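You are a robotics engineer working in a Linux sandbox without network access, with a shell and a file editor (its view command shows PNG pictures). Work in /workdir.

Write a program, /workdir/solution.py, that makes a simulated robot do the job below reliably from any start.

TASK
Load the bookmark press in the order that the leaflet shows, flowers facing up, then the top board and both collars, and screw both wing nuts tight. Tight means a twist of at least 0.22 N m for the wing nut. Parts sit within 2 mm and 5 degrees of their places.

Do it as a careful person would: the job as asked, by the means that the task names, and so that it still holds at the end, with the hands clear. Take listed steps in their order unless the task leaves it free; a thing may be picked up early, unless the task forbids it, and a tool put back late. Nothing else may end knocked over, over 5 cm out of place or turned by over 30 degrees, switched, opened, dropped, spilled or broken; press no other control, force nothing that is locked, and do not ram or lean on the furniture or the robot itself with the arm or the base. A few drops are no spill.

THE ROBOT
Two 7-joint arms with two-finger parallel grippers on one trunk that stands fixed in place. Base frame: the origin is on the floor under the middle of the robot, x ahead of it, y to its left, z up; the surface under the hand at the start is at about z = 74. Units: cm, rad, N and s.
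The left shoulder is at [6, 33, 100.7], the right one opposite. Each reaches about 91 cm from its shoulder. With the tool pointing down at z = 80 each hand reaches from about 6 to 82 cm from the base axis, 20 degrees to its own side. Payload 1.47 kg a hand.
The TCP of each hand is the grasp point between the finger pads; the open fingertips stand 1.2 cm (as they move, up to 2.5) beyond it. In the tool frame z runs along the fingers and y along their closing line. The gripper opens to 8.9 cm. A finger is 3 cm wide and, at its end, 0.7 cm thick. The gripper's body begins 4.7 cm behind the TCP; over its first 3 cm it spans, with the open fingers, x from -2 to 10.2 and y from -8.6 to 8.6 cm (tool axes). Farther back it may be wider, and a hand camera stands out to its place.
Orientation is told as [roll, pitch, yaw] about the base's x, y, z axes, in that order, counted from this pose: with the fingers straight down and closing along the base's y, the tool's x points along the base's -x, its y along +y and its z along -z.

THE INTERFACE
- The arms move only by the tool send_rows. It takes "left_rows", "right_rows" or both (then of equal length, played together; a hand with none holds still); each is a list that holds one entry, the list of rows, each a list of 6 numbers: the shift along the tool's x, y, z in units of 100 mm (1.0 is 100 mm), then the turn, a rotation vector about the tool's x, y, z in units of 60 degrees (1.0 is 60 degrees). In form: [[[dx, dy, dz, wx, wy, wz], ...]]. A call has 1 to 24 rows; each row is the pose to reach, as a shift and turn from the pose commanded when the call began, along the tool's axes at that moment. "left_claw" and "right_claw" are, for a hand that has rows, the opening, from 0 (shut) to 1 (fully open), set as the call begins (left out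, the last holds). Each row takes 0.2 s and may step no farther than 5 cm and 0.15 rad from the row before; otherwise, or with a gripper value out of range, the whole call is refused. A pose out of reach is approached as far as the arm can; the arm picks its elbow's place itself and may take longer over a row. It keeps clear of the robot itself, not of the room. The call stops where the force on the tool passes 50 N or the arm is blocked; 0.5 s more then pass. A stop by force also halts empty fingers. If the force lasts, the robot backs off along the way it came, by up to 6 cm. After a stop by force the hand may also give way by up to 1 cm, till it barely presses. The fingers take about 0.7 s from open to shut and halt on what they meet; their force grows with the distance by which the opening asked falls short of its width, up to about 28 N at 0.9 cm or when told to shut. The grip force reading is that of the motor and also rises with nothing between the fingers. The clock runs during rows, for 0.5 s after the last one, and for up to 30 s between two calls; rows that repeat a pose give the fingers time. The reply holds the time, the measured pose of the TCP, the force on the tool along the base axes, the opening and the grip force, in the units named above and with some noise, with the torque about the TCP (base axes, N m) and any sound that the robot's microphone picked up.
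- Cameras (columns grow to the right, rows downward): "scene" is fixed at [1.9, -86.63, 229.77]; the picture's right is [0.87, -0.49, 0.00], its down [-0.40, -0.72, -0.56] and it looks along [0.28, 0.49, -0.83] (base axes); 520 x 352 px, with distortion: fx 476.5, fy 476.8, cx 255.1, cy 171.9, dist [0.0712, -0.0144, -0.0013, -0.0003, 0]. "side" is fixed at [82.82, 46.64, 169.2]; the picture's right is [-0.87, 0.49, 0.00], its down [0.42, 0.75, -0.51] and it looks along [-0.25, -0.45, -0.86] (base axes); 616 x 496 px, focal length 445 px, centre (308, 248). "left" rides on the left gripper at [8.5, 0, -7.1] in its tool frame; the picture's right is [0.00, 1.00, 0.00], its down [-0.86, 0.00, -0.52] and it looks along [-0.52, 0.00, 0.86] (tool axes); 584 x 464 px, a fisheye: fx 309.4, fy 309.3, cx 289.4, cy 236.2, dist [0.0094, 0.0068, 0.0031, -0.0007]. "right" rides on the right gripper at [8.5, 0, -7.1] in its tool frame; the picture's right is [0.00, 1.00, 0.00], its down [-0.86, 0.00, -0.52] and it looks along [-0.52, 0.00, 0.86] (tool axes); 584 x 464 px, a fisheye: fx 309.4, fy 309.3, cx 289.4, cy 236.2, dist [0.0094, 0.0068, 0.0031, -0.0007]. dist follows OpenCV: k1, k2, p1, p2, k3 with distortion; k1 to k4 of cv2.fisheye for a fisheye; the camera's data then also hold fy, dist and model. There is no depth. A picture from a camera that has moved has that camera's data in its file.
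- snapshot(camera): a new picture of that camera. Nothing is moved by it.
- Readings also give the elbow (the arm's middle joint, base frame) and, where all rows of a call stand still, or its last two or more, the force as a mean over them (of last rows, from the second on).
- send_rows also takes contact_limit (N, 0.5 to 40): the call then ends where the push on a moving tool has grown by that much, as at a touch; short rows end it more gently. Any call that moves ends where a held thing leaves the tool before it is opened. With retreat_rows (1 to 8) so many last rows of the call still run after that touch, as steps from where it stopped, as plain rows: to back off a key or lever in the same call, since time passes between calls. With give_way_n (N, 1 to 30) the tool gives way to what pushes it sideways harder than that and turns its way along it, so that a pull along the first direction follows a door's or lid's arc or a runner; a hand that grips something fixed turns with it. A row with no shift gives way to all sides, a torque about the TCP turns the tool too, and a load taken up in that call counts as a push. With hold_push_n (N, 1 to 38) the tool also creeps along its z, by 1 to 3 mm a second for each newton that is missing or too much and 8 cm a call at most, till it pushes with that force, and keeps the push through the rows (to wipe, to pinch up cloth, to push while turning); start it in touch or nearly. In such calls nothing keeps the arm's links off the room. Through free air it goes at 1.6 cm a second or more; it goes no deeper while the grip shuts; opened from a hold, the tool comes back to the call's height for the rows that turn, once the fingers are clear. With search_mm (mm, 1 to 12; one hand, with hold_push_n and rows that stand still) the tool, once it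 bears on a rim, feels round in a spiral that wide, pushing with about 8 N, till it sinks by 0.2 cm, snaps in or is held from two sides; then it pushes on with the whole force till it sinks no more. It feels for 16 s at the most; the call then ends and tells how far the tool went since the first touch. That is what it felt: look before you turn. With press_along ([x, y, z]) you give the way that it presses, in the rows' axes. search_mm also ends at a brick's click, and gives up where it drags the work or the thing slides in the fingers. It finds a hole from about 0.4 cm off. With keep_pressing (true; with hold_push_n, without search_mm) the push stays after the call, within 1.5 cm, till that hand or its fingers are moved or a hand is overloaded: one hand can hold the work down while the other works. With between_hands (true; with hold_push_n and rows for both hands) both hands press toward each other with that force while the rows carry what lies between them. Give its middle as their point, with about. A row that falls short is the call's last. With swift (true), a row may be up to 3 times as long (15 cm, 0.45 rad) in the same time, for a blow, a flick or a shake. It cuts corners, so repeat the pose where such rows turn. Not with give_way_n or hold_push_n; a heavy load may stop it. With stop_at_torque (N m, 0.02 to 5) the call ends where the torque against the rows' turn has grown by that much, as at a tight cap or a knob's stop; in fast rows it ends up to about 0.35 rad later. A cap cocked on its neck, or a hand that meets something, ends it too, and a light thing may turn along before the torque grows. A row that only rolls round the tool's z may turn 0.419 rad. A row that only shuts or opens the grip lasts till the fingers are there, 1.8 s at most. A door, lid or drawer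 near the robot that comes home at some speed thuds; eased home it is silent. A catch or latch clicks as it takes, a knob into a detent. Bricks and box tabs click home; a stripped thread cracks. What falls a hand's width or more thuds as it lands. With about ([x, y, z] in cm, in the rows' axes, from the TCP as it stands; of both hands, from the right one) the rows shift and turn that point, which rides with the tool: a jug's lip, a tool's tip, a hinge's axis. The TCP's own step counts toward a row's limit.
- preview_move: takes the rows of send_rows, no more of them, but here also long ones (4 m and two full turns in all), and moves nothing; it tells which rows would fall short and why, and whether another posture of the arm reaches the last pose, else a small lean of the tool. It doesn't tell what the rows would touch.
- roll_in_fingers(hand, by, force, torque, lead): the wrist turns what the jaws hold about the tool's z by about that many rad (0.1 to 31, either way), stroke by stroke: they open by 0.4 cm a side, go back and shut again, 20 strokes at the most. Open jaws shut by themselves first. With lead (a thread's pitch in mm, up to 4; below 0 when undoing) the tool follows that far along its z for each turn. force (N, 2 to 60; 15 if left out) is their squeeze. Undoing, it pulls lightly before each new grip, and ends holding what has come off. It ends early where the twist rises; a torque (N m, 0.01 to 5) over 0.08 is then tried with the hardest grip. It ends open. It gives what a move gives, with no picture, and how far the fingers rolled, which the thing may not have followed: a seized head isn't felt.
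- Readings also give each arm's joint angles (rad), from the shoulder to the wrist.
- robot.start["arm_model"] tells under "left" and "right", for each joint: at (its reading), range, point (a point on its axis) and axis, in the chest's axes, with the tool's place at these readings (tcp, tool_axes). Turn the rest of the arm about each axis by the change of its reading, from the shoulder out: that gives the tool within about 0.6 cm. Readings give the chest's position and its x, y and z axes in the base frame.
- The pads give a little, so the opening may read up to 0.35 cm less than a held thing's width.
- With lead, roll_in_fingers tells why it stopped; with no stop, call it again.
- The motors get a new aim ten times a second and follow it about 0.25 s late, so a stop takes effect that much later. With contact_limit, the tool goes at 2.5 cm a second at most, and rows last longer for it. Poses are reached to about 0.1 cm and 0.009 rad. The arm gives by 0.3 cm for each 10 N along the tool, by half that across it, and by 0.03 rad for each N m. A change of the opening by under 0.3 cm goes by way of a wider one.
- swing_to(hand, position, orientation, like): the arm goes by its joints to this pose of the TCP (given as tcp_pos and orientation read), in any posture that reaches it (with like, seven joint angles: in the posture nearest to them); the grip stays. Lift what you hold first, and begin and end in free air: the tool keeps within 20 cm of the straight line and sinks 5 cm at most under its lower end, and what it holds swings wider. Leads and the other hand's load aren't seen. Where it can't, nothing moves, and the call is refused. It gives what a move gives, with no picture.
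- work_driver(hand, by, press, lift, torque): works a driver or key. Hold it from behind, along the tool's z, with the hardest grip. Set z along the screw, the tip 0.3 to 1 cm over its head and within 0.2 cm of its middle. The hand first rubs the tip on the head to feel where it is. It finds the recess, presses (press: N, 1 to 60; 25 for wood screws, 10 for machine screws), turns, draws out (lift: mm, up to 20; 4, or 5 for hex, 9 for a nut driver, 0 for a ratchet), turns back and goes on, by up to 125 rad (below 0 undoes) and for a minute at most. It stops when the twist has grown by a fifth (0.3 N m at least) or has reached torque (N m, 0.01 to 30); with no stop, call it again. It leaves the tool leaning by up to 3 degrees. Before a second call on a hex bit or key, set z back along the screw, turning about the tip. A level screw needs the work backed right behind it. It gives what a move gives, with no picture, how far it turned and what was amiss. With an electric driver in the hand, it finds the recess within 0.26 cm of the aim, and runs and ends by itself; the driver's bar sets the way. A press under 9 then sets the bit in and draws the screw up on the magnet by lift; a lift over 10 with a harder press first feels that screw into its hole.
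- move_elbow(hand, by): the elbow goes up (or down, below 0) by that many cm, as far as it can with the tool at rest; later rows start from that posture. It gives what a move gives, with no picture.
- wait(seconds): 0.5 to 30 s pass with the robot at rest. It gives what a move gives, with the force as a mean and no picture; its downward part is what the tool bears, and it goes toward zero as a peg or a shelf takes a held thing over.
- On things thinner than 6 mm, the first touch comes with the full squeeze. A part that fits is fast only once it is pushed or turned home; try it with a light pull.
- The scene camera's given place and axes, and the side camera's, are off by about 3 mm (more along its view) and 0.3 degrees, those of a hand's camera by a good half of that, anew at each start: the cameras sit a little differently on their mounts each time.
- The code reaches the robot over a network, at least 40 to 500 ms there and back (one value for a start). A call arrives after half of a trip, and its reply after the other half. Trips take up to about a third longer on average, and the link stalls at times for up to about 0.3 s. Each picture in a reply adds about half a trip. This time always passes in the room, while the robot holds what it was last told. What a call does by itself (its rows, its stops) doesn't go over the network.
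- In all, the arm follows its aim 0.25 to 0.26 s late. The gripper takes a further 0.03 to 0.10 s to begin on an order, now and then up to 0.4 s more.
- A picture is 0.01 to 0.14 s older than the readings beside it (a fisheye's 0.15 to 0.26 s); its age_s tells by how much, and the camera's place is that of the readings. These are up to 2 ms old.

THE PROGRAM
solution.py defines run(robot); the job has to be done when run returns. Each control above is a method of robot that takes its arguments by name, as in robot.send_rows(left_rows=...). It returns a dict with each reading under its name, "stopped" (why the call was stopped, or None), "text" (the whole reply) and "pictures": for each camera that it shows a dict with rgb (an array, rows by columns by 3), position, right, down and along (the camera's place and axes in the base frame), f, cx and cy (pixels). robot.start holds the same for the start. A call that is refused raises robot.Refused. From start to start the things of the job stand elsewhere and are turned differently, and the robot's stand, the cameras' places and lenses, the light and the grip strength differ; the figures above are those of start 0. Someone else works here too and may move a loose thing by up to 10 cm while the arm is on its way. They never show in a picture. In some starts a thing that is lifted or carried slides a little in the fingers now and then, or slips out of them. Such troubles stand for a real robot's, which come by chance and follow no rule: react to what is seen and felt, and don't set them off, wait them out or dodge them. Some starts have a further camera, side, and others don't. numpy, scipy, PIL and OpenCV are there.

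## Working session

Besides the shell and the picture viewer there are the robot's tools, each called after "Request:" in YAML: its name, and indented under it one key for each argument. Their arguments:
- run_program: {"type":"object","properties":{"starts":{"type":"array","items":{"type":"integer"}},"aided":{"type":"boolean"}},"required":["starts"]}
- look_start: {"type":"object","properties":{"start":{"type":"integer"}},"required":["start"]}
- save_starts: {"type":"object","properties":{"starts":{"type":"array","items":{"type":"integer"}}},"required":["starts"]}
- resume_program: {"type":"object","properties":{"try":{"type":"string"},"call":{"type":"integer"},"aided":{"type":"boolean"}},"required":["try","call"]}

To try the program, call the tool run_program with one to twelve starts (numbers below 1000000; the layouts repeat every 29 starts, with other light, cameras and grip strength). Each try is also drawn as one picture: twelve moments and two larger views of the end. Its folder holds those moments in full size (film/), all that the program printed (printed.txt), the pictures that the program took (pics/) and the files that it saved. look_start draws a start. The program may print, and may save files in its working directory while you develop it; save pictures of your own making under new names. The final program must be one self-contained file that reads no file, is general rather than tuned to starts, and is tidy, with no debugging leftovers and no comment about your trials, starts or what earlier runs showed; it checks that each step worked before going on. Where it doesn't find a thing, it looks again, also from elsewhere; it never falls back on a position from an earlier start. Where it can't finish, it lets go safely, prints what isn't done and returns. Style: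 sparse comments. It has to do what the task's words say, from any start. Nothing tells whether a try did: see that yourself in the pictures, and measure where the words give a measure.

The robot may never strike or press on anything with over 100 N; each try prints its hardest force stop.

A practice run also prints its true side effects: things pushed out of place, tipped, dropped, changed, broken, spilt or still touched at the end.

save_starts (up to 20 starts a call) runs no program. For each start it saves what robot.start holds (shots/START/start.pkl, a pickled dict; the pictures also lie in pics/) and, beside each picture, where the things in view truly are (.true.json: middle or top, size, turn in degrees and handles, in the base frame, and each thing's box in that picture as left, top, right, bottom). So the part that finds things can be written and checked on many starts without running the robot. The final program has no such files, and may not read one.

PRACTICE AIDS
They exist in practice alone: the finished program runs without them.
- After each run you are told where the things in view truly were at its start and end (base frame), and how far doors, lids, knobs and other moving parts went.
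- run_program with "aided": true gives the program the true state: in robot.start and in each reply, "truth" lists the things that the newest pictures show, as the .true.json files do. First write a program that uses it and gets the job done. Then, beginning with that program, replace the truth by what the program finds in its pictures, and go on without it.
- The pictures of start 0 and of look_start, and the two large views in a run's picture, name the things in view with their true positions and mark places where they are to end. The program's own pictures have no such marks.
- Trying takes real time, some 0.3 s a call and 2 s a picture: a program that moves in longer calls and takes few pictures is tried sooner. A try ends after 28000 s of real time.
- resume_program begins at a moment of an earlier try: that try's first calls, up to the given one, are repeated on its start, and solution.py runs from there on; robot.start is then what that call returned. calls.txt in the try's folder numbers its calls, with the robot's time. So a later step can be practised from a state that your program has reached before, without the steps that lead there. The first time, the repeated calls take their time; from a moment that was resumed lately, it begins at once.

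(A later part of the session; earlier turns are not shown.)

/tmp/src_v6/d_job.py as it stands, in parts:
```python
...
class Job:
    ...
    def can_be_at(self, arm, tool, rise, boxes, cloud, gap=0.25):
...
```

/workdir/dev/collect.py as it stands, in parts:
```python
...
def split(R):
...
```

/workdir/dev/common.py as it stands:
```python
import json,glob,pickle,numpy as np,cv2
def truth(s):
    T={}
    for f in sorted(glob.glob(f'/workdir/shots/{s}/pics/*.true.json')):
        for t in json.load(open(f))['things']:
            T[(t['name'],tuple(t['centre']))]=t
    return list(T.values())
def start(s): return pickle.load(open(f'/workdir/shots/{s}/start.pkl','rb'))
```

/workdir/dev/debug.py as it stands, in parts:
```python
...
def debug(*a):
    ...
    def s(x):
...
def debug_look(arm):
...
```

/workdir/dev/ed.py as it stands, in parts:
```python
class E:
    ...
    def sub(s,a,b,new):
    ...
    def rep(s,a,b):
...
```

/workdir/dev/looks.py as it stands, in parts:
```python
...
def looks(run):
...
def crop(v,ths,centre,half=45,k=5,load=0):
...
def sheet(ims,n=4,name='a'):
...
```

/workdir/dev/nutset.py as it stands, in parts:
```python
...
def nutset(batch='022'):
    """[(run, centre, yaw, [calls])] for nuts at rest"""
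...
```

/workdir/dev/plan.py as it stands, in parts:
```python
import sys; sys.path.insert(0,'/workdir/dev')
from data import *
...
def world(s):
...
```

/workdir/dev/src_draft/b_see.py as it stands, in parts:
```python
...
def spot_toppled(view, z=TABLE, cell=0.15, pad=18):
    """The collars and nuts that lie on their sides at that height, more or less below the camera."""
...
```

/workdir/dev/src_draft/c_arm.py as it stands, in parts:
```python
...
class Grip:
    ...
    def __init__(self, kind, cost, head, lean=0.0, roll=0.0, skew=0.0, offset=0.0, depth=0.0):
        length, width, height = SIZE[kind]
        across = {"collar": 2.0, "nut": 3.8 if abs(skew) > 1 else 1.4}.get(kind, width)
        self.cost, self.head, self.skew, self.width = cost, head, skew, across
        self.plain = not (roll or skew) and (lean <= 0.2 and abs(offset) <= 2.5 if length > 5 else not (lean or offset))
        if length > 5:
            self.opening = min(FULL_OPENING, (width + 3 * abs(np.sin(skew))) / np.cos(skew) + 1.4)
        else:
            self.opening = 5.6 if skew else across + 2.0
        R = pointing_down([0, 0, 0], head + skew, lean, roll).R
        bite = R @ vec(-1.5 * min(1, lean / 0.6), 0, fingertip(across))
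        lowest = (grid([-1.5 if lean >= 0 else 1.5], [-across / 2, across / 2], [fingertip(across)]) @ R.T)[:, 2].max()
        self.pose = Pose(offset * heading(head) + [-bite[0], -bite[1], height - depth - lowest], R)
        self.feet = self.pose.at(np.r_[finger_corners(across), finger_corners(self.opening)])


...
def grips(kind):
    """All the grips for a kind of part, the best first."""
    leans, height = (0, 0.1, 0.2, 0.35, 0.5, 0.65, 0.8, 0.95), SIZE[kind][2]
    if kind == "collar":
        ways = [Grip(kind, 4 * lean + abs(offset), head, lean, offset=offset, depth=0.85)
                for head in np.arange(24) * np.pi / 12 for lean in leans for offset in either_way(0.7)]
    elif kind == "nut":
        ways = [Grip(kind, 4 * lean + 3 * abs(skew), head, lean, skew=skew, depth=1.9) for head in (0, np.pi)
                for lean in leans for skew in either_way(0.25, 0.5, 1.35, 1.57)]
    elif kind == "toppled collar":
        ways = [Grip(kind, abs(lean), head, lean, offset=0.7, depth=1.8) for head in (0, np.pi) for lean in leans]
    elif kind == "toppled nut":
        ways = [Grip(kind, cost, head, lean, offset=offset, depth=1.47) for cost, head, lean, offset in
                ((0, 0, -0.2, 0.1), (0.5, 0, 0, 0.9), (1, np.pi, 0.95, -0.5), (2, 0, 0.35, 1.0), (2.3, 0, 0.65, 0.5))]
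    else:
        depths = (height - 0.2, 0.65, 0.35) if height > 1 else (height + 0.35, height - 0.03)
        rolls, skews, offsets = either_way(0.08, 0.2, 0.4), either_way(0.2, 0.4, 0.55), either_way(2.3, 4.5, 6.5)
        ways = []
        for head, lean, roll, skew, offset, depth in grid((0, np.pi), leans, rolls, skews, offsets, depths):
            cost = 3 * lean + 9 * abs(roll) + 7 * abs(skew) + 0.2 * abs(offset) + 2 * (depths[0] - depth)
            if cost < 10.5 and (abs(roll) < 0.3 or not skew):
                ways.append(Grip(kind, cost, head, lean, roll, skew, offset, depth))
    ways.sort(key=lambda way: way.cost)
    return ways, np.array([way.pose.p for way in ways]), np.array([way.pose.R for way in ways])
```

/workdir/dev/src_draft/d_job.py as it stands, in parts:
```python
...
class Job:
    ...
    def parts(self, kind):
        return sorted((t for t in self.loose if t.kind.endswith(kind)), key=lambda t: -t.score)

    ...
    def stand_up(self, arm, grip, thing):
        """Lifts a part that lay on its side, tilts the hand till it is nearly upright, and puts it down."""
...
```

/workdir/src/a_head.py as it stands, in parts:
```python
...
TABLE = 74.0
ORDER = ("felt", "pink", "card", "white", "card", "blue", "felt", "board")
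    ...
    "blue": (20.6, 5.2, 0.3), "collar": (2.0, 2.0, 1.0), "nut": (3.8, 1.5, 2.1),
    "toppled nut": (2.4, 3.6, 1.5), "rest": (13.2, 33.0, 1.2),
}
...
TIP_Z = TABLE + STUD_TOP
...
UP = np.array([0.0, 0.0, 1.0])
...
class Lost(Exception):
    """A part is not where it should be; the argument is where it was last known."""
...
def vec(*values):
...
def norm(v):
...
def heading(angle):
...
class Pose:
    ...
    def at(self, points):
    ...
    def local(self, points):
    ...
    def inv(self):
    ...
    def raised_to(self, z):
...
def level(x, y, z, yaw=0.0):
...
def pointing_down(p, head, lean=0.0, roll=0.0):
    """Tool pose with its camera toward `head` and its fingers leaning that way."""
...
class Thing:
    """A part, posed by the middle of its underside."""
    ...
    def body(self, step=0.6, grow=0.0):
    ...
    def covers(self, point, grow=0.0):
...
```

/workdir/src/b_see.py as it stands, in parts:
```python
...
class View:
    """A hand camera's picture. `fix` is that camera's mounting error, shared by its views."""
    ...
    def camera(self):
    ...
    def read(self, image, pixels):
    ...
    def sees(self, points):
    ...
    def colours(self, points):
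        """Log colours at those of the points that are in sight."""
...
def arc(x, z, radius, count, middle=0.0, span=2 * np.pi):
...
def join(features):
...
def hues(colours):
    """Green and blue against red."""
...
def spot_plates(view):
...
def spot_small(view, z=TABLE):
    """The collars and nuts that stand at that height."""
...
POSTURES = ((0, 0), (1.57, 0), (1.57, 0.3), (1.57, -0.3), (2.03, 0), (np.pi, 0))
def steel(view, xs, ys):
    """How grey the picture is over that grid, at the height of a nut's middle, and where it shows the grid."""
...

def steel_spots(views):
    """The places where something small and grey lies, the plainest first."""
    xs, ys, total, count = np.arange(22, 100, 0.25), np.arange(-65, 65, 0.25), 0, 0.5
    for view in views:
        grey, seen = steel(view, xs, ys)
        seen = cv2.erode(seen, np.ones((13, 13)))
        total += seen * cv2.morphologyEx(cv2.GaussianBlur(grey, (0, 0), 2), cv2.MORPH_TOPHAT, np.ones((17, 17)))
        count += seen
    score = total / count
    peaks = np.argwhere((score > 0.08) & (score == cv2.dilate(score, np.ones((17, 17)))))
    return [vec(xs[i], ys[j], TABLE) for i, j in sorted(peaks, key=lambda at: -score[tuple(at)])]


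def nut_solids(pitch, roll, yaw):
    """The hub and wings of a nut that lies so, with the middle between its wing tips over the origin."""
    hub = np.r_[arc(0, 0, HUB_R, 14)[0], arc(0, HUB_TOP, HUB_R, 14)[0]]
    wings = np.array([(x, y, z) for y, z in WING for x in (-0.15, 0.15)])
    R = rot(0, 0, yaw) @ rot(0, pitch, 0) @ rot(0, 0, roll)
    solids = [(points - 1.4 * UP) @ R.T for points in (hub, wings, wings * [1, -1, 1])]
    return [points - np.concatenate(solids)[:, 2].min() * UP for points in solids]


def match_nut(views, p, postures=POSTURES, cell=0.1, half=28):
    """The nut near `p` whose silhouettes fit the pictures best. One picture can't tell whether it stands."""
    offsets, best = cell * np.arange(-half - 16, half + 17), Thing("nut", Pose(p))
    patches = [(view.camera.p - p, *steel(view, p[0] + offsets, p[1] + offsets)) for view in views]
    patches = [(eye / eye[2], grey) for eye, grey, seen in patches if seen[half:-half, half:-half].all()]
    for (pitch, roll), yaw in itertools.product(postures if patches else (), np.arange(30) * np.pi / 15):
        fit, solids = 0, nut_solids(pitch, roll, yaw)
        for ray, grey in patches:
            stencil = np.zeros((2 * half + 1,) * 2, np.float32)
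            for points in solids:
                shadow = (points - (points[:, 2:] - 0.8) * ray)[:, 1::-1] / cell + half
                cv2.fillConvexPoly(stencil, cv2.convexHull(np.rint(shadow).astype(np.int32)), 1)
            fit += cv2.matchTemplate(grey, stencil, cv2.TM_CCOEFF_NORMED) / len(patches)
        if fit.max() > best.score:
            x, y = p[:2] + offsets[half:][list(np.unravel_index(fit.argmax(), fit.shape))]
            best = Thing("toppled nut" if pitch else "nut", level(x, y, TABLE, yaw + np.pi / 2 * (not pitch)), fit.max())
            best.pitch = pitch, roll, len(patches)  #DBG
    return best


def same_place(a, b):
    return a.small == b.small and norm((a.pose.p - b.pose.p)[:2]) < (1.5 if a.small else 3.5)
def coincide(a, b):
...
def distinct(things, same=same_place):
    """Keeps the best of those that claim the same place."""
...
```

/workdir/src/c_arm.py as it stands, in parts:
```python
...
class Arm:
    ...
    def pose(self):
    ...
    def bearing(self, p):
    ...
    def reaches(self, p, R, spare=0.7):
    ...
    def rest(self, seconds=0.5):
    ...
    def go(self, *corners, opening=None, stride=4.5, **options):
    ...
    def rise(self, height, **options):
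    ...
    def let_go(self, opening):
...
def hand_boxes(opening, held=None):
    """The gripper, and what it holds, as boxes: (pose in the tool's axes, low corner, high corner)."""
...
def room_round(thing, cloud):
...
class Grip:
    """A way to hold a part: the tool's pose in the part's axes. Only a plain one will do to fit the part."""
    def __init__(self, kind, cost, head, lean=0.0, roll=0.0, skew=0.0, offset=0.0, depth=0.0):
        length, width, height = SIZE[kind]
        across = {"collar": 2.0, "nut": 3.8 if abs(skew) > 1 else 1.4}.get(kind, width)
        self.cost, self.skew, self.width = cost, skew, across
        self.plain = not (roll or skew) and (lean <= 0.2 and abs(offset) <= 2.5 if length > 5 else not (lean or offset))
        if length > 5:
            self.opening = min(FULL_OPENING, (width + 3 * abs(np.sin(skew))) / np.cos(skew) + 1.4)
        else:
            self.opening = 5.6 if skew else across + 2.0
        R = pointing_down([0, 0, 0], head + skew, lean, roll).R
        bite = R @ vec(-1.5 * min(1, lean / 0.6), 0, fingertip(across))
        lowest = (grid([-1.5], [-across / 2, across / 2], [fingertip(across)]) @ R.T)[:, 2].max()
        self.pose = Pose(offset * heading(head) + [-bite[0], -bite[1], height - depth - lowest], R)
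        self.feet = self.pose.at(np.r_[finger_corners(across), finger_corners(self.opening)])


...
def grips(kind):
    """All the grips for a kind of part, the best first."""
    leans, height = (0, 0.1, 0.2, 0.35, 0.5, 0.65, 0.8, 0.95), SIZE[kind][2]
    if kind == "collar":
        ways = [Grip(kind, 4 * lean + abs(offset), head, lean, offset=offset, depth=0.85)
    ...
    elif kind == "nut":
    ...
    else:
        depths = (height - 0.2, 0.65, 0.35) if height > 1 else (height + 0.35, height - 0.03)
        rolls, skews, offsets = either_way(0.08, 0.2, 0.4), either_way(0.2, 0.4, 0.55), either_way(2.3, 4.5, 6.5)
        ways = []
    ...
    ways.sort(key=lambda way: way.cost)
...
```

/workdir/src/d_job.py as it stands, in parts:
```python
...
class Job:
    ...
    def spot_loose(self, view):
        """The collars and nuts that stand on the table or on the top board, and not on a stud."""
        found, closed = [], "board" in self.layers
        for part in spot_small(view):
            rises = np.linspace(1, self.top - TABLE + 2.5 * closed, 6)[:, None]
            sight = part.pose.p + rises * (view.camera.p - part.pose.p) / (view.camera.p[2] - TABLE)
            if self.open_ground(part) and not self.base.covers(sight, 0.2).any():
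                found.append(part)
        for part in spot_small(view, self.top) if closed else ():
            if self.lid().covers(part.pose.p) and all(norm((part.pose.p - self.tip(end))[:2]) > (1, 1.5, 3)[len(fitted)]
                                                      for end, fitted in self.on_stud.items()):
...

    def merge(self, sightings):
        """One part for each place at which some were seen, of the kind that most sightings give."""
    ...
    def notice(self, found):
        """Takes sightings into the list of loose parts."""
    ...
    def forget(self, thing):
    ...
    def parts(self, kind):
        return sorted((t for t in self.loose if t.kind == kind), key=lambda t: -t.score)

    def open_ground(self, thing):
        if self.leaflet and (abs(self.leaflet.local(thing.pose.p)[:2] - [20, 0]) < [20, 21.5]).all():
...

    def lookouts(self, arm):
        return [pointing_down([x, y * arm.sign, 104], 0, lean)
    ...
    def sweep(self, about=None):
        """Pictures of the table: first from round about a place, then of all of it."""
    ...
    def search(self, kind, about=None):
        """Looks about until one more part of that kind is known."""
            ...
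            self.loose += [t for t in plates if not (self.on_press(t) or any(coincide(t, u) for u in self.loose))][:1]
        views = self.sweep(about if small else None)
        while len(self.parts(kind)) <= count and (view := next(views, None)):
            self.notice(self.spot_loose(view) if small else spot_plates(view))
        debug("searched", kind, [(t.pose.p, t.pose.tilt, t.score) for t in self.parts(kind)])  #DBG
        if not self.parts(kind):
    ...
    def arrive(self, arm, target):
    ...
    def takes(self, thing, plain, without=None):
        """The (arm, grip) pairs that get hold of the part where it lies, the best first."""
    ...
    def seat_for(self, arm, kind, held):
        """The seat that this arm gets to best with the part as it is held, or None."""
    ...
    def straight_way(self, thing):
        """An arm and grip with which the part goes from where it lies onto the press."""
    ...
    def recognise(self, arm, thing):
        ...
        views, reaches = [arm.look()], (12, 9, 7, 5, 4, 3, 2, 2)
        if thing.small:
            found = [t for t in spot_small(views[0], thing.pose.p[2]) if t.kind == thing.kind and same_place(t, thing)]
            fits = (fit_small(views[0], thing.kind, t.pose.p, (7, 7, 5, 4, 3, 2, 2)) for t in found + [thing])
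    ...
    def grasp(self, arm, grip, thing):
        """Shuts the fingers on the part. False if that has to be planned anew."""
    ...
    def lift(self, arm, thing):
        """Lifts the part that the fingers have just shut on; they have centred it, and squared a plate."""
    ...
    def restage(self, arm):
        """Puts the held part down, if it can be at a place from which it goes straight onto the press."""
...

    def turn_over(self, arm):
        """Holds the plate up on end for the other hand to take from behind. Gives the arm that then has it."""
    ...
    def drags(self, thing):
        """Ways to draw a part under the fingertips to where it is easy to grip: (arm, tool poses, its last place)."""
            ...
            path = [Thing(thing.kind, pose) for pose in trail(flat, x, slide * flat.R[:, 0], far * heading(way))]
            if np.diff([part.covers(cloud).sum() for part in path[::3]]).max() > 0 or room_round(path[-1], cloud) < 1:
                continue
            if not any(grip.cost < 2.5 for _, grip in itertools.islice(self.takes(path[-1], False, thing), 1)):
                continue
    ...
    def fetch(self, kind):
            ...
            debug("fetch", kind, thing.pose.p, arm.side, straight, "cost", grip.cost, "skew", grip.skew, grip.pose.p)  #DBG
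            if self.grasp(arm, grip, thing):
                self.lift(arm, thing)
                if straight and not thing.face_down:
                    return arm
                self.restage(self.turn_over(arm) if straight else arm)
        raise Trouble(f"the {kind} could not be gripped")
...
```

```bash
cd /workdir; cat > /tmp/e.py <<'E'
import sys; sys.path.insert(0,'/workdir/dev')
from ed import E
with E('src/a_head.py') as e:
    e.rep('"toppled nut": (2.4, 3.6, 1.5)','"toppled nut": (2.8, 3.6, 1.5)')
with E('src/b_see.py') as e:
    e.rep('def match_nut(views, p, postures=POSTURES, cell=0.1, half=28):','def match_nut(views, p, cell=0.1, half=28):')
    e.rep('itertools.product(postures if patches else (),','itertools.product(POSTURES if patches else (),')
    e.rep('''    """The nut near `p` whose silhouettes fit the pictures best. One picture can't tell whether it stands."""
''','''    """The nut near `p` whose silhouettes fit the pictures best. The wings of a toppled one point along its x."""
''')
    e.rep('''            best = Thing("toppled nut" if pitch else "nut", level(x, y, TABLE, yaw + np.pi / 2 * (not pitch)), fit.max())
''','''            kind, turn = ("toppled nut", 0) if pitch else ("nut", np.pi / 2)
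            best = Thing(kind, level(x, y, TABLE, yaw + turn), fit.max())
''')
    e.rep('''    return best


def same_place''','''    debug("match", p, best.kind, best.pose.p, best.pose.yaw, best.score, getattr(best, "pitch", ""))  #DBG
    return best


def same_place''')
with E('src/c_arm.py') as e:
    e.rep('self.cost, self.skew, self.width = cost, skew, across','self.cost, self.head, self.skew, self.width = cost, head, skew, across')
    e.rep('''    else:
        depths =''','''    elif kind == "toppled nut":
        ways = [Grip(kind, 2 * lean, head, lean, offset=(1 - lean) / 2, depth=1.48)
                for head, lean in ((0, 0), (0, 0.15), (np.pi, 0.95), (0, 0.35), (0, 0.65), (0, 0.95))]
    else:
        depths =''')
with E('src/d_job.py') as e:
    e.rep('''        found, closed = [], "board" in self.layers
        for part in spot_small(view):
            rises = np.linspace(1, self.top - TABLE + 2.5 * closed, 6)[:, None]
            sight = part.pose.p + rises * (view.camera.p - part.pose.p) / (view.camera.p[2] - TABLE)
            if self.open_ground(part) and not self.base.covers(sight, 0.2).any():
                found.append(part)
        for part in spot_small(view, self.top) if closed else ():
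''','''        found = [part for part in spot_small(view) if self.in_plain_sight(view, part.pose.p)]
        for part in spot_small(view, self.top) if "board" in self.layers else ():
''')
    e.rep('''    def merge(self, sightings):''','''    def spot_toppled(self, views):
        """The nuts that lie on the table, and don't stand."""
        spots = [([view for view in views if self.in_plain_sight(view, p)], p) for p in steel_spots(views)]
        nuts = [match_nut(*spot) for spot in spots if spot[0]]
        return [nut for nut in nuts if nut.kind == "toppled nut" and nut.score > 0.65]

    def merge(self, sightings):''')
    e.sub('    def open_ground(self, thing):','    def lookouts(','''    def in_plain_sight(self, view, p):
        """Whether that place is on the bare table, and not behind the press."""
        if self.leaflet and (abs(self.leaflet.local(p)[:2] - [20, 0]) < [20, 21.5]).all():
            return False
        rises = np.linspace(1, self.top - TABLE + 2.5 * ("board" in self.layers), 6)[:, None]
        sight = p + rises * (view.camera.p - p) / (view.camera.p[2] - TABLE)
        return not (self.base.covers(sight, 0.2).any() or any(t.covers(p, 0.5) for t in self.loose if not t.small))

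''')
    e.rep('if t.kind == kind), key','if t.kind.endswith(kind)), key')
    e.rep('''        views = self.sweep(about if small else None)
        while len(self.parts(kind)) <= count and (view := next(views, None)):
            self.notice(self.spot_loose(view) if small else spot_plates(view))
''','''        sweep, spot = (self.sweep(about), self.spot_loose) if small else (self.sweep(), spot_plates)
        while len(self.parts(kind)) <= count and (views := list(itertools.islice(sweep, 3 if kind == "nut" else 1))):
            toppled = kind == "nut" and self.spot_toppled(views)
            self.notice(toppled or distinct([part for view in views for part in spot(view)]))
''')
    e.rep('''        if thing.small:
            found = [t for t in spot_small(views[0]''','''        if thing.kind == "toppled nut":
            seen = match_nut(views, thing.pose.p)
            return seen if seen.kind == thing.kind and seen.score > 0.6 else None
        if thing.small:
            found = [t for t in spot_small(views[0]''')
    e.rep('''    def turn_over(self, arm):''','''    def stand_up(self, arm, grip, nut):
        """Lifts a toppled nut, tilts the hand till the hub is lowest, and puts the nut down to be looked at anew."""
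        tool = pointing_down([0, 0, 0], 0, 0 if grip.head else 1.0)
        points = (tool * grip.pose.inv()).at(np.r_[grip.feet, nut.pose.local(nut.body())])
        x, _, z = points[points[:, 2].argmin()]
        arm.held, arm.held_width = Thing("nut", tool.inv() * level(x, 0, z - 0.1, np.pi / 2)), arm.opening
        self.forget(nut)
        arm.rise(4, stride=1.0)
        self.restage(arm)
        raise Lost(self.loose.pop().pose.p)

    def turn_over(self, arm):''')
    e.rep('''            if self.grasp(arm, grip, thing):
                self.lift(arm, thing)
''','''            if self.grasp(arm, grip, thing):
                if thing.kind == "toppled nut":
                    self.stand_up(arm, grip, thing)
                self.lift(arm, thing)
''')
    e.rep('''            if np.diff([part.covers(cloud).sum() for part in path[::3]]).max() > 0 or room_round(path[-1], cloud) < 1:
                continue
''','''            rubs = np.diff([part.covers(cloud).sum() for part in path[::3]]).max() > 0
            if rubs or room_round(path[-1], cloud) < 1 or path[-1].pose.p[0] < 33:
                continue
''')
E
python /tmp/e.py; grep -n open_ground src/*.py; cat > /tmp/t3.py <<'E'
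import sys; sys.path.insert(0,'/workdir/dev')
from nutset import *
from plan import world
import time
sets=[('021_start320',np.array([44.7,4.9,74.7]),59,[386,388,390,392,394,396,398,402,404,406,408,410,412,414,416,419,421,423,425,427])]+nutset()
G={}
def jobof(run):
    job=world(int(run[-3:])%29); L=open(glob.glob(f'/workdir/runs/{run}')[0]+'/log.txt',errors='ignore').read()
    m=re.search(r'leaflet \[\s*(\S+)\s+(\S+)',L); job.leaflet=m and level(float(m.group(1)),float(m.group(2)),74)
    if run.startswith('021'): job.layers=list(ORDER); job.loose=[]
    return job
for run,c,yaw,calls in sets:
    if len(calls)<3: continue
    g=G.setdefault(run,looks(run)); V=[g(k) for k in calls[:18]]; job=jobof(run)
    for i in range(0,len(V)-2,3):
        W=V[i:i+3]; t0=time.time()
        spots=[([v for v in W if job.in_plain_sight(v,p)],p) for p in steel_spots(W)]
        nuts=[match_nut(*s) for s in spots if s[0]]
        print(run[-3:],c,len(spots),'%.1fs'%(time.time()-t0),' | '.join('%s%s %.2f n%d %s'%('*' if norm((n.pose.p-c)[:2])<1 else '',n.kind[0],n.score,n.pitch[2],n.pose.p[:2].round()) for n in nuts if n.score>.5),len(nuts),flush=True)
E
time python /tmp/t3.py
```

```text
< truncated: earlier output is in /tmp/bash_jobs.1000/38f8aaa7899a/stdout >
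| t 0.67 n1 [38. -8.] 13
348 [31.1 23.5 74.6] 38 17.9s *t 0.72 n3 [31. 24.] | t 0.67 n1 [38. -8.] 12
348 [31.1 23.5 74.6] 43 22.7s *t 0.73 n3 [31. 24.] | t 0.68 n1 [38. -8.] | n 0.57 n1 [57. -1.] | t 0.59 n1 [ 54. -41.] | t 0.55 n1 [ 52. -41.] 16
348 [31.1 23.5 74.6] 39 19.3s *t 0.73 n3 [31. 24.] | t 0.67 n1 [38. -9.] | t 0.59 n1 [ 54. -41.] 13
348 [31.1 23.5 74.6] 41 20.3s *t 0.75 n3 [31. 24.] | t 0.67 n1 [38. -9.] | t 0.51 n1 [57. -1.] | t 0.59 n1 [ 54. -41.] 14
350 [48.  -1.9 75. ] 32 17.6s n 0.63 n2 [ 56. -67.] | *t 0.74 n3 [48. -2.] | t 0.60 n2 [ 21. -43.] | t 0.53 n2 [ 60. -43.] | t 0.55 n2 [54.  6.] 14
350 [48.  -1.9 75. ] 32 10.7s *t 0.77 n3 [48. -2.] | n 0.64 n1 [ 55. -67.] | t 0.63 n1 [ 21. -43.] | t 0.53 n1 [ 60. -43.] 14
350 [48.  -1.9 75. ] 34 17.7s n 0.64 n2 [ 55. -67.] | *t 0.74 n3 [48. -2.] | t 0.59 n2 [ 21. -43.] | t 0.53 n2 [ 60. -43.] | t 0.56 n2 [54.  6.] 15
350 [48.  -1.9 75. ] 34 13.6s *t 0.77 n3 [48. -2.] | n 0.63 n1 [ 55. -67.] | t 0.56 n1 [ 21. -43.] | t 0.53 n1 [ 60. -43.] 16
350 [48.  -1.9 75. ] 36 20.3s n 0.64 n2 [ 56. -67.] | *t 0.74 n3 [48. -2.] | t 0.58 n2 [ 21. -43.] | t 0.53 n2 [ 60. -43.] | t 0.60 n1 [ 70. -26.] | t 0.56 n2 [54.  6.] 17
350 [48.  -1.9 75. ] 34 16.9s *t 0.77 n3 [48. -2.] 15
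351 [62.9 21.6 75. ] 37 7.2s t 0.60 n1 [ 37. -16.] | n 0.87 n1 [72. -6.] | *n 0.78 n2 [63. 22.] 10
352 [72.9 14.1 75. ] 43 4.8s n 0.72 n3 [71.  3.] | *n 0.74 n2 [73. 14.] 6
352 [ 52.5 -10.9  74.6] 23 6.6s *t 0.77 n3 [ 53. -11.] | t 0.76 n2 [55. 22.] | t 0.55 n3 [32. 18.] | t 0.52 n1 [ 63. -35.] | t 0.53 n1 [48.  8.] 7
352 [ 53.5 -11.5  74.7] 24 5.4s *t 0.85 n3 [ 54. -12.] | t 0.58 n2 [33. 14.] 5
352 [ 53.8 -11.8  74.6] 25 6.7s *t 0.79 n3 [ 54. -12.] | t 0.64 n1 [62.  2.] | t 0.57 n2 [32. 15.] 6
352 [ 53.8 -11.8  74.6] 23 4.3s *t 0.74 n3 [ 54. -12.] | t 0.72 n1 [31. 16.] 5
353 [ 32.8 -17.9  74.7] 26 13.8s *t 0.82 n3 [ 33. -18.] | t 0.67 n1 [40.  3.] 12
353 [ 32.8 -17.9  74.7] 19 9.7s *t 0.78 n3 [ 33. -18.] 10
353 [ 30.2 -14.7  74.6] 21 9.7s *t 0.72 n3 [ 30. -15.] 10
353 [ 30.2 -14.7  74.6] 17 12.1s *t 0.79 n3 [ 30. -15.] 7
353 [ 30.2 -14.7  74.6] 15 12.0s *t 0.73 n3 [ 30. -15.] 7
353 [ 30.2 -14.7  74.6] 17 13.7s *t 0.79 n3 [ 30. -15.] 8
353 [ 30.2 -14.7  74.6] 61 17.2s n 0.74 n2 [ 79. -25.] | t 0.66 n1 [40.  6.] | *n 0.53 n1 [ 30. -15.] | n 0.58 n1 [77. 13.] 21
353 [ 30.2 -14.7  74.6] 57 16.5s *t 0.86 n2 [ 30. -15.] | t 0.53 n1 [ 20. -62.] | t 0.69 n1 [77. 14.] | t 0.63 n1 [52. 63.] 17
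353 [ 30.2 -14.7  74.6] 64 13.3s n 0.74 n1 [ 79. -26.] | t 0.56 n1 [ 20. -50.] | t 0.76 n1 [47. 64.] | t 0.60 n1 [77. 13.] | t 0.68 n1 [ 83. -34.] 19
353 [ 30.2 -14.7  74.6] 36 13.3s *t 0.91 n1 [ 30. -15.] | n 0.72 n1 [ 79. -26.] | n 0.54 n2 [77. 14.] | t 0.55 n2 [46. 19.] 16
353 [ 30.2 -14.7  74.6] 48 10.1s n 0.75 n2 [ 79. -25.] | *t 0.89 n1 [ 30. -15.] | n 0.62 n1 [77. 14.] | t 0.64 n1 [ 21. -49.] 14
353 [ 30.2 -14.7  74.6] 53 16.9s *t 0.84 n1 [ 30. -15.] | t 0.53 n1 [ 20. -59.] | n 0.83 n1 [ 79. -25.] 21
356 [ 48.2 -18.   75. ] 19 6.0s n 0.75 n1 [55. -1.] | *n 0.63 n3 [ 48. -18.] | t 0.65 n1 [22. -2.] | t 0.51 n1 [ 44. -54.] 6
356 [ 42.4 -19.   74.7] 21 9.2s n 0.77 n2 [55. -1.] | *t 0.84 n3 [ 42. -19.] 8
360 [63.2  3.9 75. ] 32 6.1s n 0.51 n1 [ 62. -67.] | *n 0.80 n2 [63.  4.] | t 0.55 n1 [ 62. -48.] | t 0.53 n1 [ 64. -49.] 8
360 [62.3 -9.9 74.6] 36 14.4s n 0.78 n1 [43.  2.] | t 0.58 n1 [49.  9.] | t 0.51 n2 [ 65. -48.] | *t 0.77 n3 [ 62. -10.] | t 0.57 n1 [ 48. -43.] | t 0.68 n2 [ 78. -29.] 14
360 [62.3 -9.9 74.6] 36 11.1s n 0.74 n3 [43.  2.] | t 0.57 n2 [ 48. -43.] | t 0.51 n1 [ 41. -67.] | *t 0.71 n3 [ 62. -10.] | n 0.56 n1 [49. 10.] | t 0.52 n1 [ 62. -48.] | t 0.52 n1 [ 65. -48.] 12
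360 [62.3 -9.9 74.6] 38 15.6s n 0.75 n2 [43.  2.] | t 0.57 n2 [49.  9.] | t 0.52 n2 [ 65. -48.] | *t 0.77 n3 [ 62. -10.] | t 0.57 n1 [ 48. -43.] | t 0.71 n2 [ 78. -29.] 14
360 [62.3 -9.9 74.6] 35 10.6s n 0.77 n2 [43.  2.] | t 0.57 n2 [ 48. -43.] | t 0.52 n1 [ 62. -48.] | n 0.57 n1 [49. 10.] | *t 0.70 n3 [ 62. -10.] | t 0.52 n1 [ 65. -48.] 12
Still running in the background as job /tmp/bash_jobs.1000/38f8aaa7899a (pid 10711).
```

```bash
kill -- -$(cat /tmp/bash_jobs.1000/38f8aaa7899a/pid); cd /workdir; cat > /tmp/t4.py <<'E'
import sys; sys.path.insert(0,'/workdir/dev')
from nutset import *
from plan import world
import time
sets=[('021_start320',np.array([44.7,4.9,74.7]),59,[386,388,390,392,394,396,398,402,404,406,408,410,412,414,416,419,421,423,425,427])]+nutset()
def jobof(run):
    job=world(int(run[-3:])%29); L=open(glob.glob(f'/workdir/runs/{run}')[0]+'/log.txt',errors='ignore').read()
    m=re.search(r'leaflet \[\s*(\S+)\s+(\S+)',L); job.leaflet=m and level(float(m.group(1)),float(m.group(2)),74)
    if run.startswith('021'): job.layers=list(ORDER); job.loose=[]
    return job
def scores(views):
    xs, ys, total, count = np.arange(22, 100, 0.25), np.arange(-65, 65, 0.25), 0, 0.5
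    for view in views:
        grey, seen = steel(view, xs, ys)
        seen = cv2.erode(seen, np.ones((13, 13)))
        total += seen * cv2.morphologyEx(cv2.GaussianBlur(grey, (0, 0), 2), cv2.MORPH_TOPHAT, np.ones((17, 17)))
        count += seen
    score = total / count
    peaks = np.argwhere((score > 0.08) & (score == cv2.dilate(score, np.ones((17, 17)))))
    return [(score[i,j],count[i,j]-.5,vec(xs[i], ys[j], TABLE)) for i, j in sorted(peaks, key=lambda at: -score[tuple(at)])]
ims=[]
for run,c,yaw,calls in sets:
    if len(calls)<3: continue
    g=looks(run); V=[g(k) for k in calls[:9]]; job=jobof(run)
    for i in range(0,len(V)-2,6):
        W=V[i:i+3]; out=[]
        for s,n,p in scores(W):
            U=[v for v in W if job.in_plain_sight(v,p) and v.sees(p[None])[0]]
            if len(U)<2 or not (27<p[0]<92 and abs(p[1])<58): continue
            ring=np.array([np.median(hues(v.colours(p+arc(0,0,2.8,24)[0]))[1]) for v in U])
            out.append('%s%.2f %s'%('*' if norm((p-c)[:2])<1.5 else '',s,p[:2].round()))
            if s>.12 and len(ims)<96:
                im=crop(U[0],[],p,half=25,k=3); cv2.putText(im,out[-1].split('[')[0],(4,140),0,.5,(0,255,0),2); ims.append(im)
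        print(run[-3:],c,' | '.join(out),flush=True)
sheet(ims,12,'a')
E
time python /tmp/t4.py
```

```text
320 [44.7  4.9 74.7] *0.30 [45.  6.] | 0.11 [70. 34.] | 0.11 [70. 40.] | 0.11 [40. 33.] | 0.11 [40. 28.] | 0.09 [ 40. -19.] | 0.09 [46. 28.] | 0.09 [67. 41.] | 0.08 [50. 29.]
320 [44.7  4.9 74.7] *0.33 [44.  5.]
348 [31.1 23.5 74.6] *0.29 [30. 23.] | 0.23 [35. -8.] | 0.13 [46. 23.] | 0.10 [48. 18.] | 0.08 [ 60. -40.]
348 [31.1 23.5 74.6] *0.23 [30. 23.] | 0.10 [44. 24.]
350 [48.  -1.9 75. ] *0.29 [48. -2.] | 0.13 [ 60. -43.] | 0.09 [53.  6.]
350 [48.  -1.9 75. ] *0.29 [48. -2.] | 0.13 [ 60. -43.] | 0.10 [53.  6.]
351 [62.9 21.6 75. ] 0.30 [72. -6.] | *0.27 [63. 22.] | 0.16 [48. 31.] | 0.14 [60. 38.] | 0.11 [64. 10.]
352 [72.9 14.1 75. ] 0.33 [72.  3.] | *0.27 [73. 14.]
352 [ 52.5 -10.9  74.6] *0.30 [ 52. -10.] | 0.27 [56. 23.] | 0.21 [33. 17.] | 0.09 [50.  8.]
352 [ 53.5 -11.5  74.7] *0.36 [ 52. -12.] | 0.24 [71.  3.] | 0.20 [ 61. -36.] | 0.14 [32. 15.] | 0.12 [ 41. -32.]
352 [ 53.8 -11.8  74.6] *0.28 [ 54. -12.] | 0.20 [ 62. -36.] | 0.17 [62.  2.] | 0.17 [32. 15.] | 0.11 [ 41. -31.]
353 [ 32.8 -17.9  74.7] *0.33 [ 32. -19.]
353 [ 30.2 -14.7  74.6] *0.24 [ 30. -15.]
353 [ 30.2 -14.7  74.6] *0.24 [ 30. -15.]
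353 [ 30.2 -14.7  74.6] 0.27 [ 78. -25.] | 0.15 [ 68. -18.] | 0.14 [40.  8.] | 0.13 [40.  5.] | 0.11 [77. 12.] | 0.10 [61. 12.] | 0.10 [45. 13.] | 0.09 [73. 11.]
353 [ 30.2 -14.7  74.6] 0.09 [53. 12.]
356 [ 48.2 -18.   75. ] *0.30 [ 48. -18.] | 0.15 [ 38. -29.] | 0.09 [ 53. -29.]
356 [ 42.4 -19.   74.7] 0.40 [55. -1.] | *0.32 [ 42. -18.] | 0.16 [45.  0.] | 0.16 [43.  3.] | 0.15 [ 38. -29.] | 0.10 [ 49. -13.]
360 [63.2  3.9 75. ] *0.27 [63.  4.] | 0.26 [44.  2.] | 0.11 [46. 12.] | 0.08 [52. 41.]
360 [62.3 -9.9 74.6] 0.35 [ 85. -28.] | 0.32 [44.  2.] | 0.23 [ 64. -49.] | *0.23 [ 62. -10.] | 0.15 [55. 18.] | 0.08 [ 78. -30.]
360 [62.3 -9.9 74.6] 0.36 [ 85. -28.] | 0.34 [44.  2.] | 0.27 [48. 11.] | 0.23 [ 64. -49.] | *0.23 [ 62. -10.] | 0.09 [ 78. -30.] | 0.08 [ 68. -18.]
362 [62.9  2.6 75. ] *0.28 [63.  3.] | 0.19 [42.  0.]bash: kill: (-10711) - No such process

real	0m4.607s
user	0m4.847s
sys	0m0.339s
```

View /workdir/view/a.png

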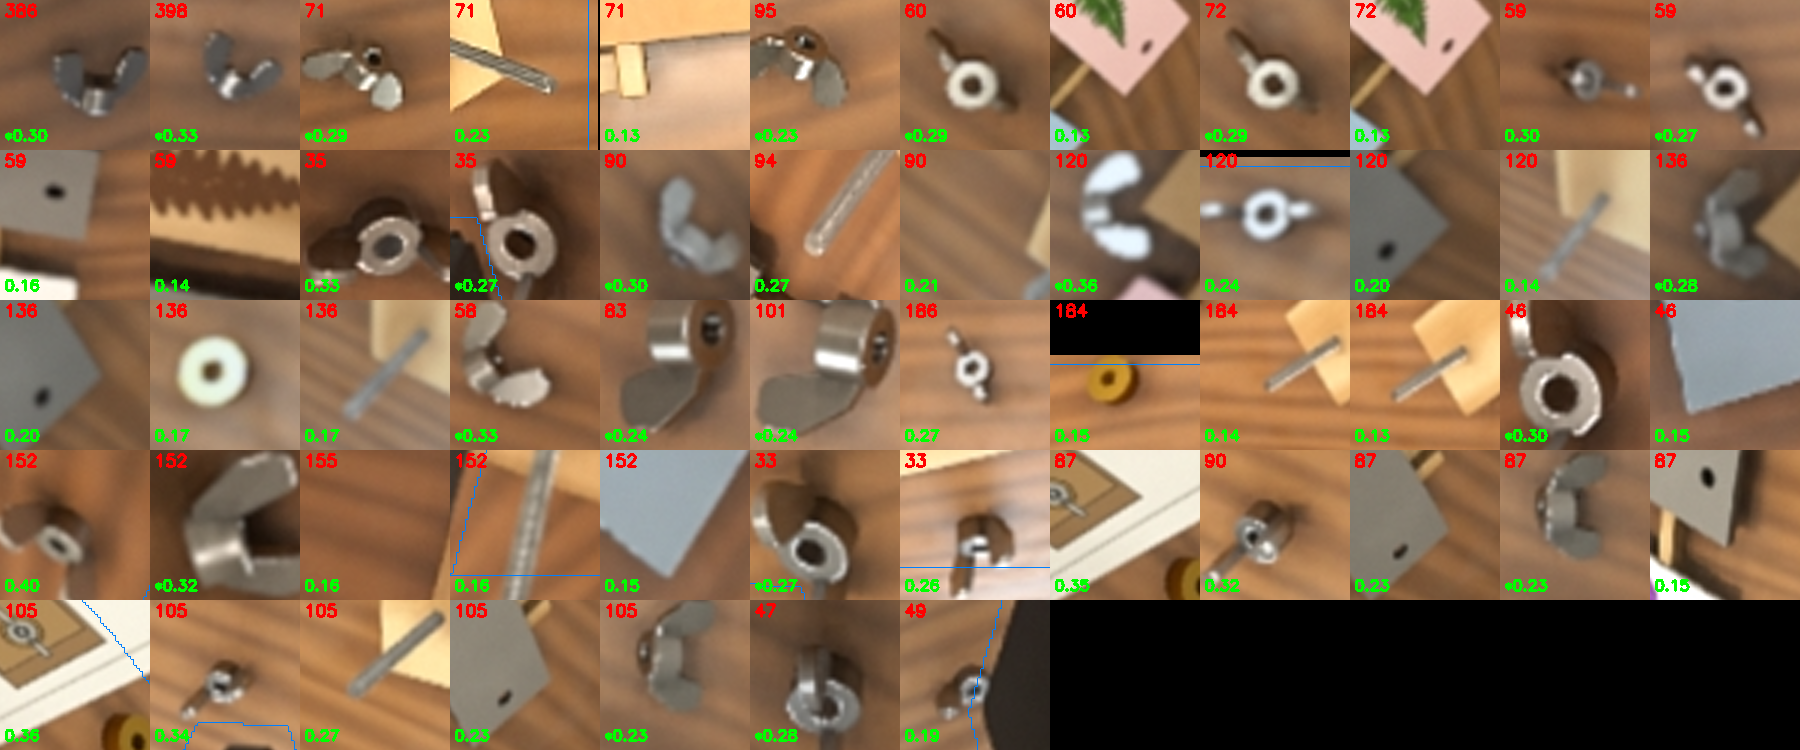

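```bash
cd /workdir; cat > /tmp/e.py <<'E'
import sys; sys.path.insert(0,'/workdir/dev')
from ed import E
with E('src/b_see.py') as e:
    e.sub('def steel_spots(views):','def nut_solids(','''def steel_spots(views):
    """The places at which two of the pictures show something small and grey."""
    xs, ys, near = np.arange(25, 95, 0.25), np.arange(-60, 60, 0.25), np.ones((17, 17))
    maps = [np.zeros((len(xs), len(ys)))]
    for grey, seen in (steel(view, xs, ys) for view in views):
        maps.append(cv2.morphologyEx(cv2.GaussianBlur(grey, (0, 0), 2), cv2.MORPH_TOPHAT, near) * cv2.erode(seen, near))
    score = np.sort(maps, 0)[-2]
    return [vec(xs[i], ys[j], TABLE) for i, j in np.argwhere((score > 0.15) & (score == cv2.dilate(score, near)))]


''')
E
python /tmp/e.py; timeout 550 python /tmp/t3.py
```

```text
320 [44.7  4.9 74.7] 4 2.0s *t 0.90 n3 [45.  5.] 1
320 [44.7  4.9 74.7] 18 4.1s *t 0.89 n2 [45.  5.] 5
320 [44.7  4.9 74.7] 2 1.4s *t 0.91 n2 [45.  5.] 1
320 [44.7  4.9 74.7] 5 1.4s *t 0.89 n2 [45.  5.] 3
320 [44.7  4.9 74.7] 5 0.1s  0
320 [44.7  4.9 74.7] 3 2.0s *t 0.90 n3 [45.  5.] 1
348 [31.1 23.5 74.6] 4 1.9s *t 0.75 n3 [31. 24.] 1
348 [31.1 23.5 74.6] 4 2.0s *t 0.74 n3 [31. 24.] 1
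348 [31.1 23.5 74.6] 5 2.0s *t 0.72 n3 [31. 24.] 2
348 [31.1 23.5 74.6] 4 1.9s *t 0.73 n3 [31. 24.] 1
348 [31.1 23.5 74.6] 4 1.9s *t 0.74 n3 [31. 24.] 1
348 [31.1 23.5 74.6] 4 2.0s *t 0.75 n3 [31. 24.] 1
350 [48.  -1.9 75. ] 17 3.2s *t 0.74 n3 [48. -2.] | t 0.53 n2 [ 60. -43.] 2
350 [48.  -1.9 75. ] 4 2.0s *t 0.77 n3 [48. -2.] 1
350 [48.  -1.9 75. ] 17 3.3s *t 0.74 n3 [48. -2.] | t 0.53 n2 [ 60. -43.] 2
350 [48.  -1.9 75. ] 4 2.0s *t 0.77 n3 [48. -2.] 1
350 [48.  -1.9 75. ] 16 3.2s *t 0.75 n3 [48. -2.] | t 0.53 n2 [ 60. -43.] 2
350 [48.  -1.9 75. ] 13 2.6s *t 0.77 n3 [48. -2.] 2
351 [62.9 21.6 75. ] 5 3.2s *n 0.78 n2 [63. 22.] 2
352 [72.9 14.1 75. ] 6 3.2s n 0.72 n3 [71.  3.] | *n 0.74 n2 [73. 14.] 2
352 [ 52.5 -10.9  74.6] 11 3.9s *t 0.78 n3 [ 53. -11.] | t 0.76 n2 [55. 22.] 3
352 [ 53.5 -11.5  74.7] 15 3.2s *t 0.85 n3 [ 54. -12.] 2
352 [ 53.8 -11.8  74.6] 17 4.5s t 0.56 n2 [32. 15.] | *t 0.79 n3 [ 54. -12.] 3
352 [ 53.8 -11.8  74.6] 8 1.9s *t 0.74 n3 [ 54. -12.] 1
353 [ 32.8 -17.9  74.7] 10 1.9s *t 0.82 n3 [ 33. -18.] 1
353 [ 32.8 -17.9  74.7] 1 1.9s *t 0.78 n3 [ 33. -18.] 1
353 [ 30.2 -14.7  74.6] 1 1.9s *t 0.72 n3 [ 30. -15.] 1
353 [ 30.2 -14.7  74.6] 8 1.9s *t 0.79 n3 [ 30. -15.] 1
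353 [ 30.2 -14.7  74.6] 1 1.9s *t 0.73 n3 [ 30. -15.] 1
353 [ 30.2 -14.7  74.6] 8 1.9s *t 0.79 n3 [ 30. -15.] 1
353 [ 30.2 -14.7  74.6] 20 1.3s n 0.74 n2 [ 79. -25.] 1
353 [ 30.2 -14.7  74.6] 5 1.3s *t 0.86 n2 [ 30. -15.] 1
353 [ 30.2 -14.7  74.6] 8 0.1s  0
353 [ 30.2 -14.7  74.6] 8 0.1s  0
353 [ 30.2 -14.7  74.6] 18 1.3s n 0.75 n2 [ 79. -25.] 1
353 [ 30.2 -14.7  74.6] 12 1.4s  1
356 [ 48.2 -18.   75. ] 6 2.0s *n 0.63 n3 [ 48. -18.] 1
356 [ 42.4 -19.   74.7] 5 4.5s *t 0.84 n3 [ 42. -19.] | n 0.77 n2 [55. -1.] 3
360 [63.2  3.9 75. ] 7 1.3s *n 0.80 n2 [63.  4.] 1
360 [62.3 -9.9 74.6] 26 9.6s n 0.76 n2 [43.  2.] | t 0.58 n1 [49.  9.] | t 0.62 n3 [ 51. -10.] | *t 0.77 n3 [ 62. -10.] | t 0.51 n2 [ 65. -48.] 7
360 [62.3 -9.9 74.6] 13 5.0s n 0.74 n3 [43.  2.] | t 0.57 n2 [ 48. -43.] | *t 0.71 n3 [ 62. -10.] 3
360 [62.3 -9.9 74.6] 24 6.3s n 0.75 n3 [43.  2.] | t 0.57 n2 [49.  9.] | *t 0.77 n3 [ 62. -10.] | t 0.52 n2 [ 65. -48.] 4
360 [62.3 -9.9 74.6] 13 4.5s n 0.77 n2 [43.  2.] | t 0.57 n2 [ 48. -43.] | *t 0.70 n3 [ 62. -10.] 3
360 [62.3 -9.9 74.6] 23 6.5s n 0.74 n3 [43.  2.] | t 0.52 n2 [ 62. -48.] | *t 0.77 n3 [ 62. -10.] | t 0.51 n2 [ 65. -48.] 4
360 [62.3 -9.9 74.6] 13 5.0s n 0.73 n3 [43.  2.] | t 0.58 n2 [ 48. -43.] | *t 0.71 n3 [ 62. -10.] 3
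362 [62.9  2.6 75. ] 4 1.9s *n 0.77 n3 [63.  3.] 1
```

```bash
cd /workdir; cat > /tmp/e.py <<'E'
import sys; sys.path.insert(0,'/workdir/dev')
from ed import E
with E('src/d_job.py') as e:
    e.sub('    def spot_toppled(self, views):','    def merge(','''    def spot_nuts(self, *views):
        """As spot_loose, but from several pictures, which also show the nuts that have toppled."""
        spots = [([view for view in views if self.in_plain_sight(view, p)], p) for p in steel_spots(views)]
        nuts = [nut for nut in itertools.starmap(match_nut, spots) if nut.score > 0.65]
        others = distinct([part for view in views for part in self.spot_loose(view)])
        return nuts + [part for part in others if all(norm(part.pose.p - nut.pose.p) > 2.6 for nut in nuts)]

''')
    e.sub('        sweep, spot = (self.sweep(about)','        debug("searched"','''        spot, at_once = {"nut": (self.spot_nuts, 3), "collar": (self.spot_loose, 1)}.get(kind, (spot_plates, 1))
        sweep = self.sweep(about if small else None)
        while len(self.parts(kind)) <= count and (views := list(itertools.islice(sweep, at_once))):
            self.notice(spot(*views))
''')
    e.rep('[(t.pose.p, t.pose.tilt, t.score) for t in self.parts(kind)]','[(t.kind, t.pose.p, round(float(t.pose.tilt), 2), round(float(t.score), 2)) for t in self.parts(kind)]')
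with E('src/b_see.py') as e:
    e.rep('''    debug("match", p,''','''    patches and debug("match", p,''')
E
python /tmp/e.py; cat > dev/x_mix.py <<'E'
_T = dict(last={}, left={}, mode=0)
def _start_no():
    import re
    m = re.search(r'start(\d+)', os.getcwd())
    return int(m.group(1)) if m else 1
_rng = np.random.default_rng(_start_no())
_STAGES = set(_rng.choice(8, 2, replace=False).tolist())
def _look(self):
    r = self.robot.snapshot(camera=self.side); debug_look(self)
    tr = r.get('truth') or []
    tr = tr.get('things', tr) if isinstance(tr, dict) else tr
    for name in _T.get('watch', ()):
        s = [(t['name'][-3:], [round(c, 2) for c in t['centre']], round(t.get('yaw', 0))) for t in tr if t['name'].startswith(name)]
        if s and s != _T['last'].get(name): debug('TRUTH', s); _T['last'][name] = s
    return View(r["pictures"][self.side], self.fix, self.pose, self.opening)
Arm.look = _look
_shoves = Job.shoves
def shoves(self, thing):
    orig, gen = Arm.can_be_at, _shoves(self, thing)
    if _T['mode'] == 2 and not any(coincide(b, thing) for _, b in self.nudged): return
    n = 0
    while True:
        if _T['mode'] == 1: Arm.can_be_at = lambda s, tool, *a, **k: tool.tilt > 0.1 and orig(s, tool, *a, **k)
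        try: r = next(gen, None)
        finally: Arm.can_be_at = orig
        if r is None: break
        n += 1
        yield r
    if not n and _T['mode'] == 1: yield from _shoves(self, thing)
Job.shoves = shoves
_fetch = Job.fetch
def fetch(self, kind):
    _T['watch'] = [dict(card='corr', board='top', collar='brass', nut='wing').get(kind, kind)]
    arm = _fetch(self, kind); key = len(self.steps); stage = 12 - key
    if stage in _STAGES and key not in _T['left']:
        for _ in range(30):
            seat = self.seat_for(arm, kind, arm.held.pose)
            where = seat.raised_to(TIP_Z + 0.6) * level(_rng.uniform(-4, 4), _rng.choice([-1, 1]) * _rng.uniform(3.1, 3.9), 0, _rng.uniform(-.06, .06))
            tool = where * arm.held.pose.inv()
            if arm.reaches(tool.p, tool.R): break
        self.arrive(arm, tool); _T['left'][key] = 0; _T['mode'] = int(_rng.choice([1, 1, 1, 2]))
        debug('INJECT', kind, where.p, 'base', self.base.pose.local(where.p), 'mode', _T['mode'])
        arm.let_go(8.8)
        raise Lost(where.p)
    if kind == 'nut' and _T['left'].setdefault(key, 2):
        cloud = self.cloud()
        for _ in range(400):
            s = self.base.pose.p + _rng.uniform(5, 22) * heading(_rng.uniform(0, 6.28))
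            tool = pointing_down(s + _rng.uniform(7.5, 10) * UP, arm.bearing(s) + _rng.uniform(-1.7, 1.7), 0, _rng.choice([-1, 1]) * _rng.uniform(.9, 1.25))
            if 38 < s[0] < 76 and norm((cloud - s)[:, :2]).min() > 4 and arm.reaches(tool.p, tool.R, 3) and arm.can_be_at(tool, 4, hand_boxes(8.8), cloud, 1.5) and norm((tool.at([0, 0, -25]) - arm.shoulder)[:2]) > 30 and tool.at([0, 0, -25])[0] > 28 and tool.at([0, 0, -25])[0] < 70: break
        else: return arm
        up = pointing_down(s + 18 * UP, arm.bearing(s)); self.arrive(arm, up); _T['left'][key] -= 1
        if not arm.go(tool.raised_to(up.p[2]), tool):
            debug('INJECT', kind, s)
            arm.let_go(8.0); arm.rest(1.0); arm.go(tool.raised_to(up.p[2]), up)
            raise Lost(s)
        arm.go(tool.raised_to(up.p[2]), up)
    return arm
Job.fetch = fetch
E
python dev/build.py dev/x_mix.py; cat > /tmp/t5.py <<'E'
import sys; sys.path.insert(0,'/workdir/dev')
from plan import *
for s in (0,3,9,22):
  job=world(s); job.loose=[]; job.layers=list(ORDER); job.on_stud={-1:['collar'],1:['collar']}; rng=np.random.default_rng(s); n=ok=dr=0
  for i in range(40):
    p=job.base.pose.p+rng.uniform(4,22)*heading(rng.uniform(0,6.28)); t=Thing('toppled nut',level(*p,rng.uniform(0,6.28)),1)
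    if room_round(t,job.cloud())<.1 or p[0]<28 or p[0]>80: continue
    job.loose=[t]; w=next(job.takes(t,False),None); n+=1; ok+=bool(w); assert not job.straight_way(t)
    if not w: d=next(job.drags(t),None); dr+=bool(d); print('  ',s,p,'%.0f'%np.degrees(t.pose.yaw),'room %.1f'%room_round(t,job.cloud(t)),'drag',bool(d), 'shove',bool(next(job.shoves(t),None)))
    job.loose=[]
  print(s,n,ok,dr)
E
timeout 500 python /tmp/t5.py
```

```text
1978 lines
   0 [50.56 -4.84 74.  ] -165 room 1.9 drag True shove True
   0 [37.6  5.  74. ] 10 room 2.0 drag True shove True
   0 [48.78 20.42 74.  ] -136 room 0.3 drag True shove False
   0 [51.81 -5.24 74.  ] 21 room 2.7 drag True shove True
   0 [51.8   8.74 74.  ] 162 room 0.7 drag True shove True
   0 [57.33 -2.79 74.  ] 180 room 1.9 drag True shove True
   0 [48.71 -3.77 74.  ] 24 room 0.3 drag True shove True
0 28 21 7
   3 [37.96 21.92 74.  ] -72 room 0.3 drag True shove False
   3 [49.97  9.6  74.  ] 74 room 0.6 drag True shove True
   3 [41.96 -1.21 74.  ] 19 room 1.6 drag True shove True
3 26 23 3
   9 [68.79 26.19 74.  ] 22 room 0.9 drag True shove True
   9 [68.7   7.53 74.  ] 48 room 0.1 drag True shove False
   9 [66.34 -5.37 74.  ] -142 room 1.0 drag True shove True
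   9 [66.55 -4.74 74.  ] -136 room 0.4 drag True shove True
9 29 25 4
   22 [77.8  -8.04 74.  ] 19 room 1.2 drag True shove True
   22 [61.78 19.56 74.  ] 78 room 1.9 drag True shove True
   22 [76.94  3.05 74.  ] 140 room 4.4 drag True shove False
   22 [74.53 11.5  74.  ] -176 room 2.0 drag True shove False
   22 [77.67 14.51 74.  ] 67 room 4.4 drag True shove True
22 23 18 5
```

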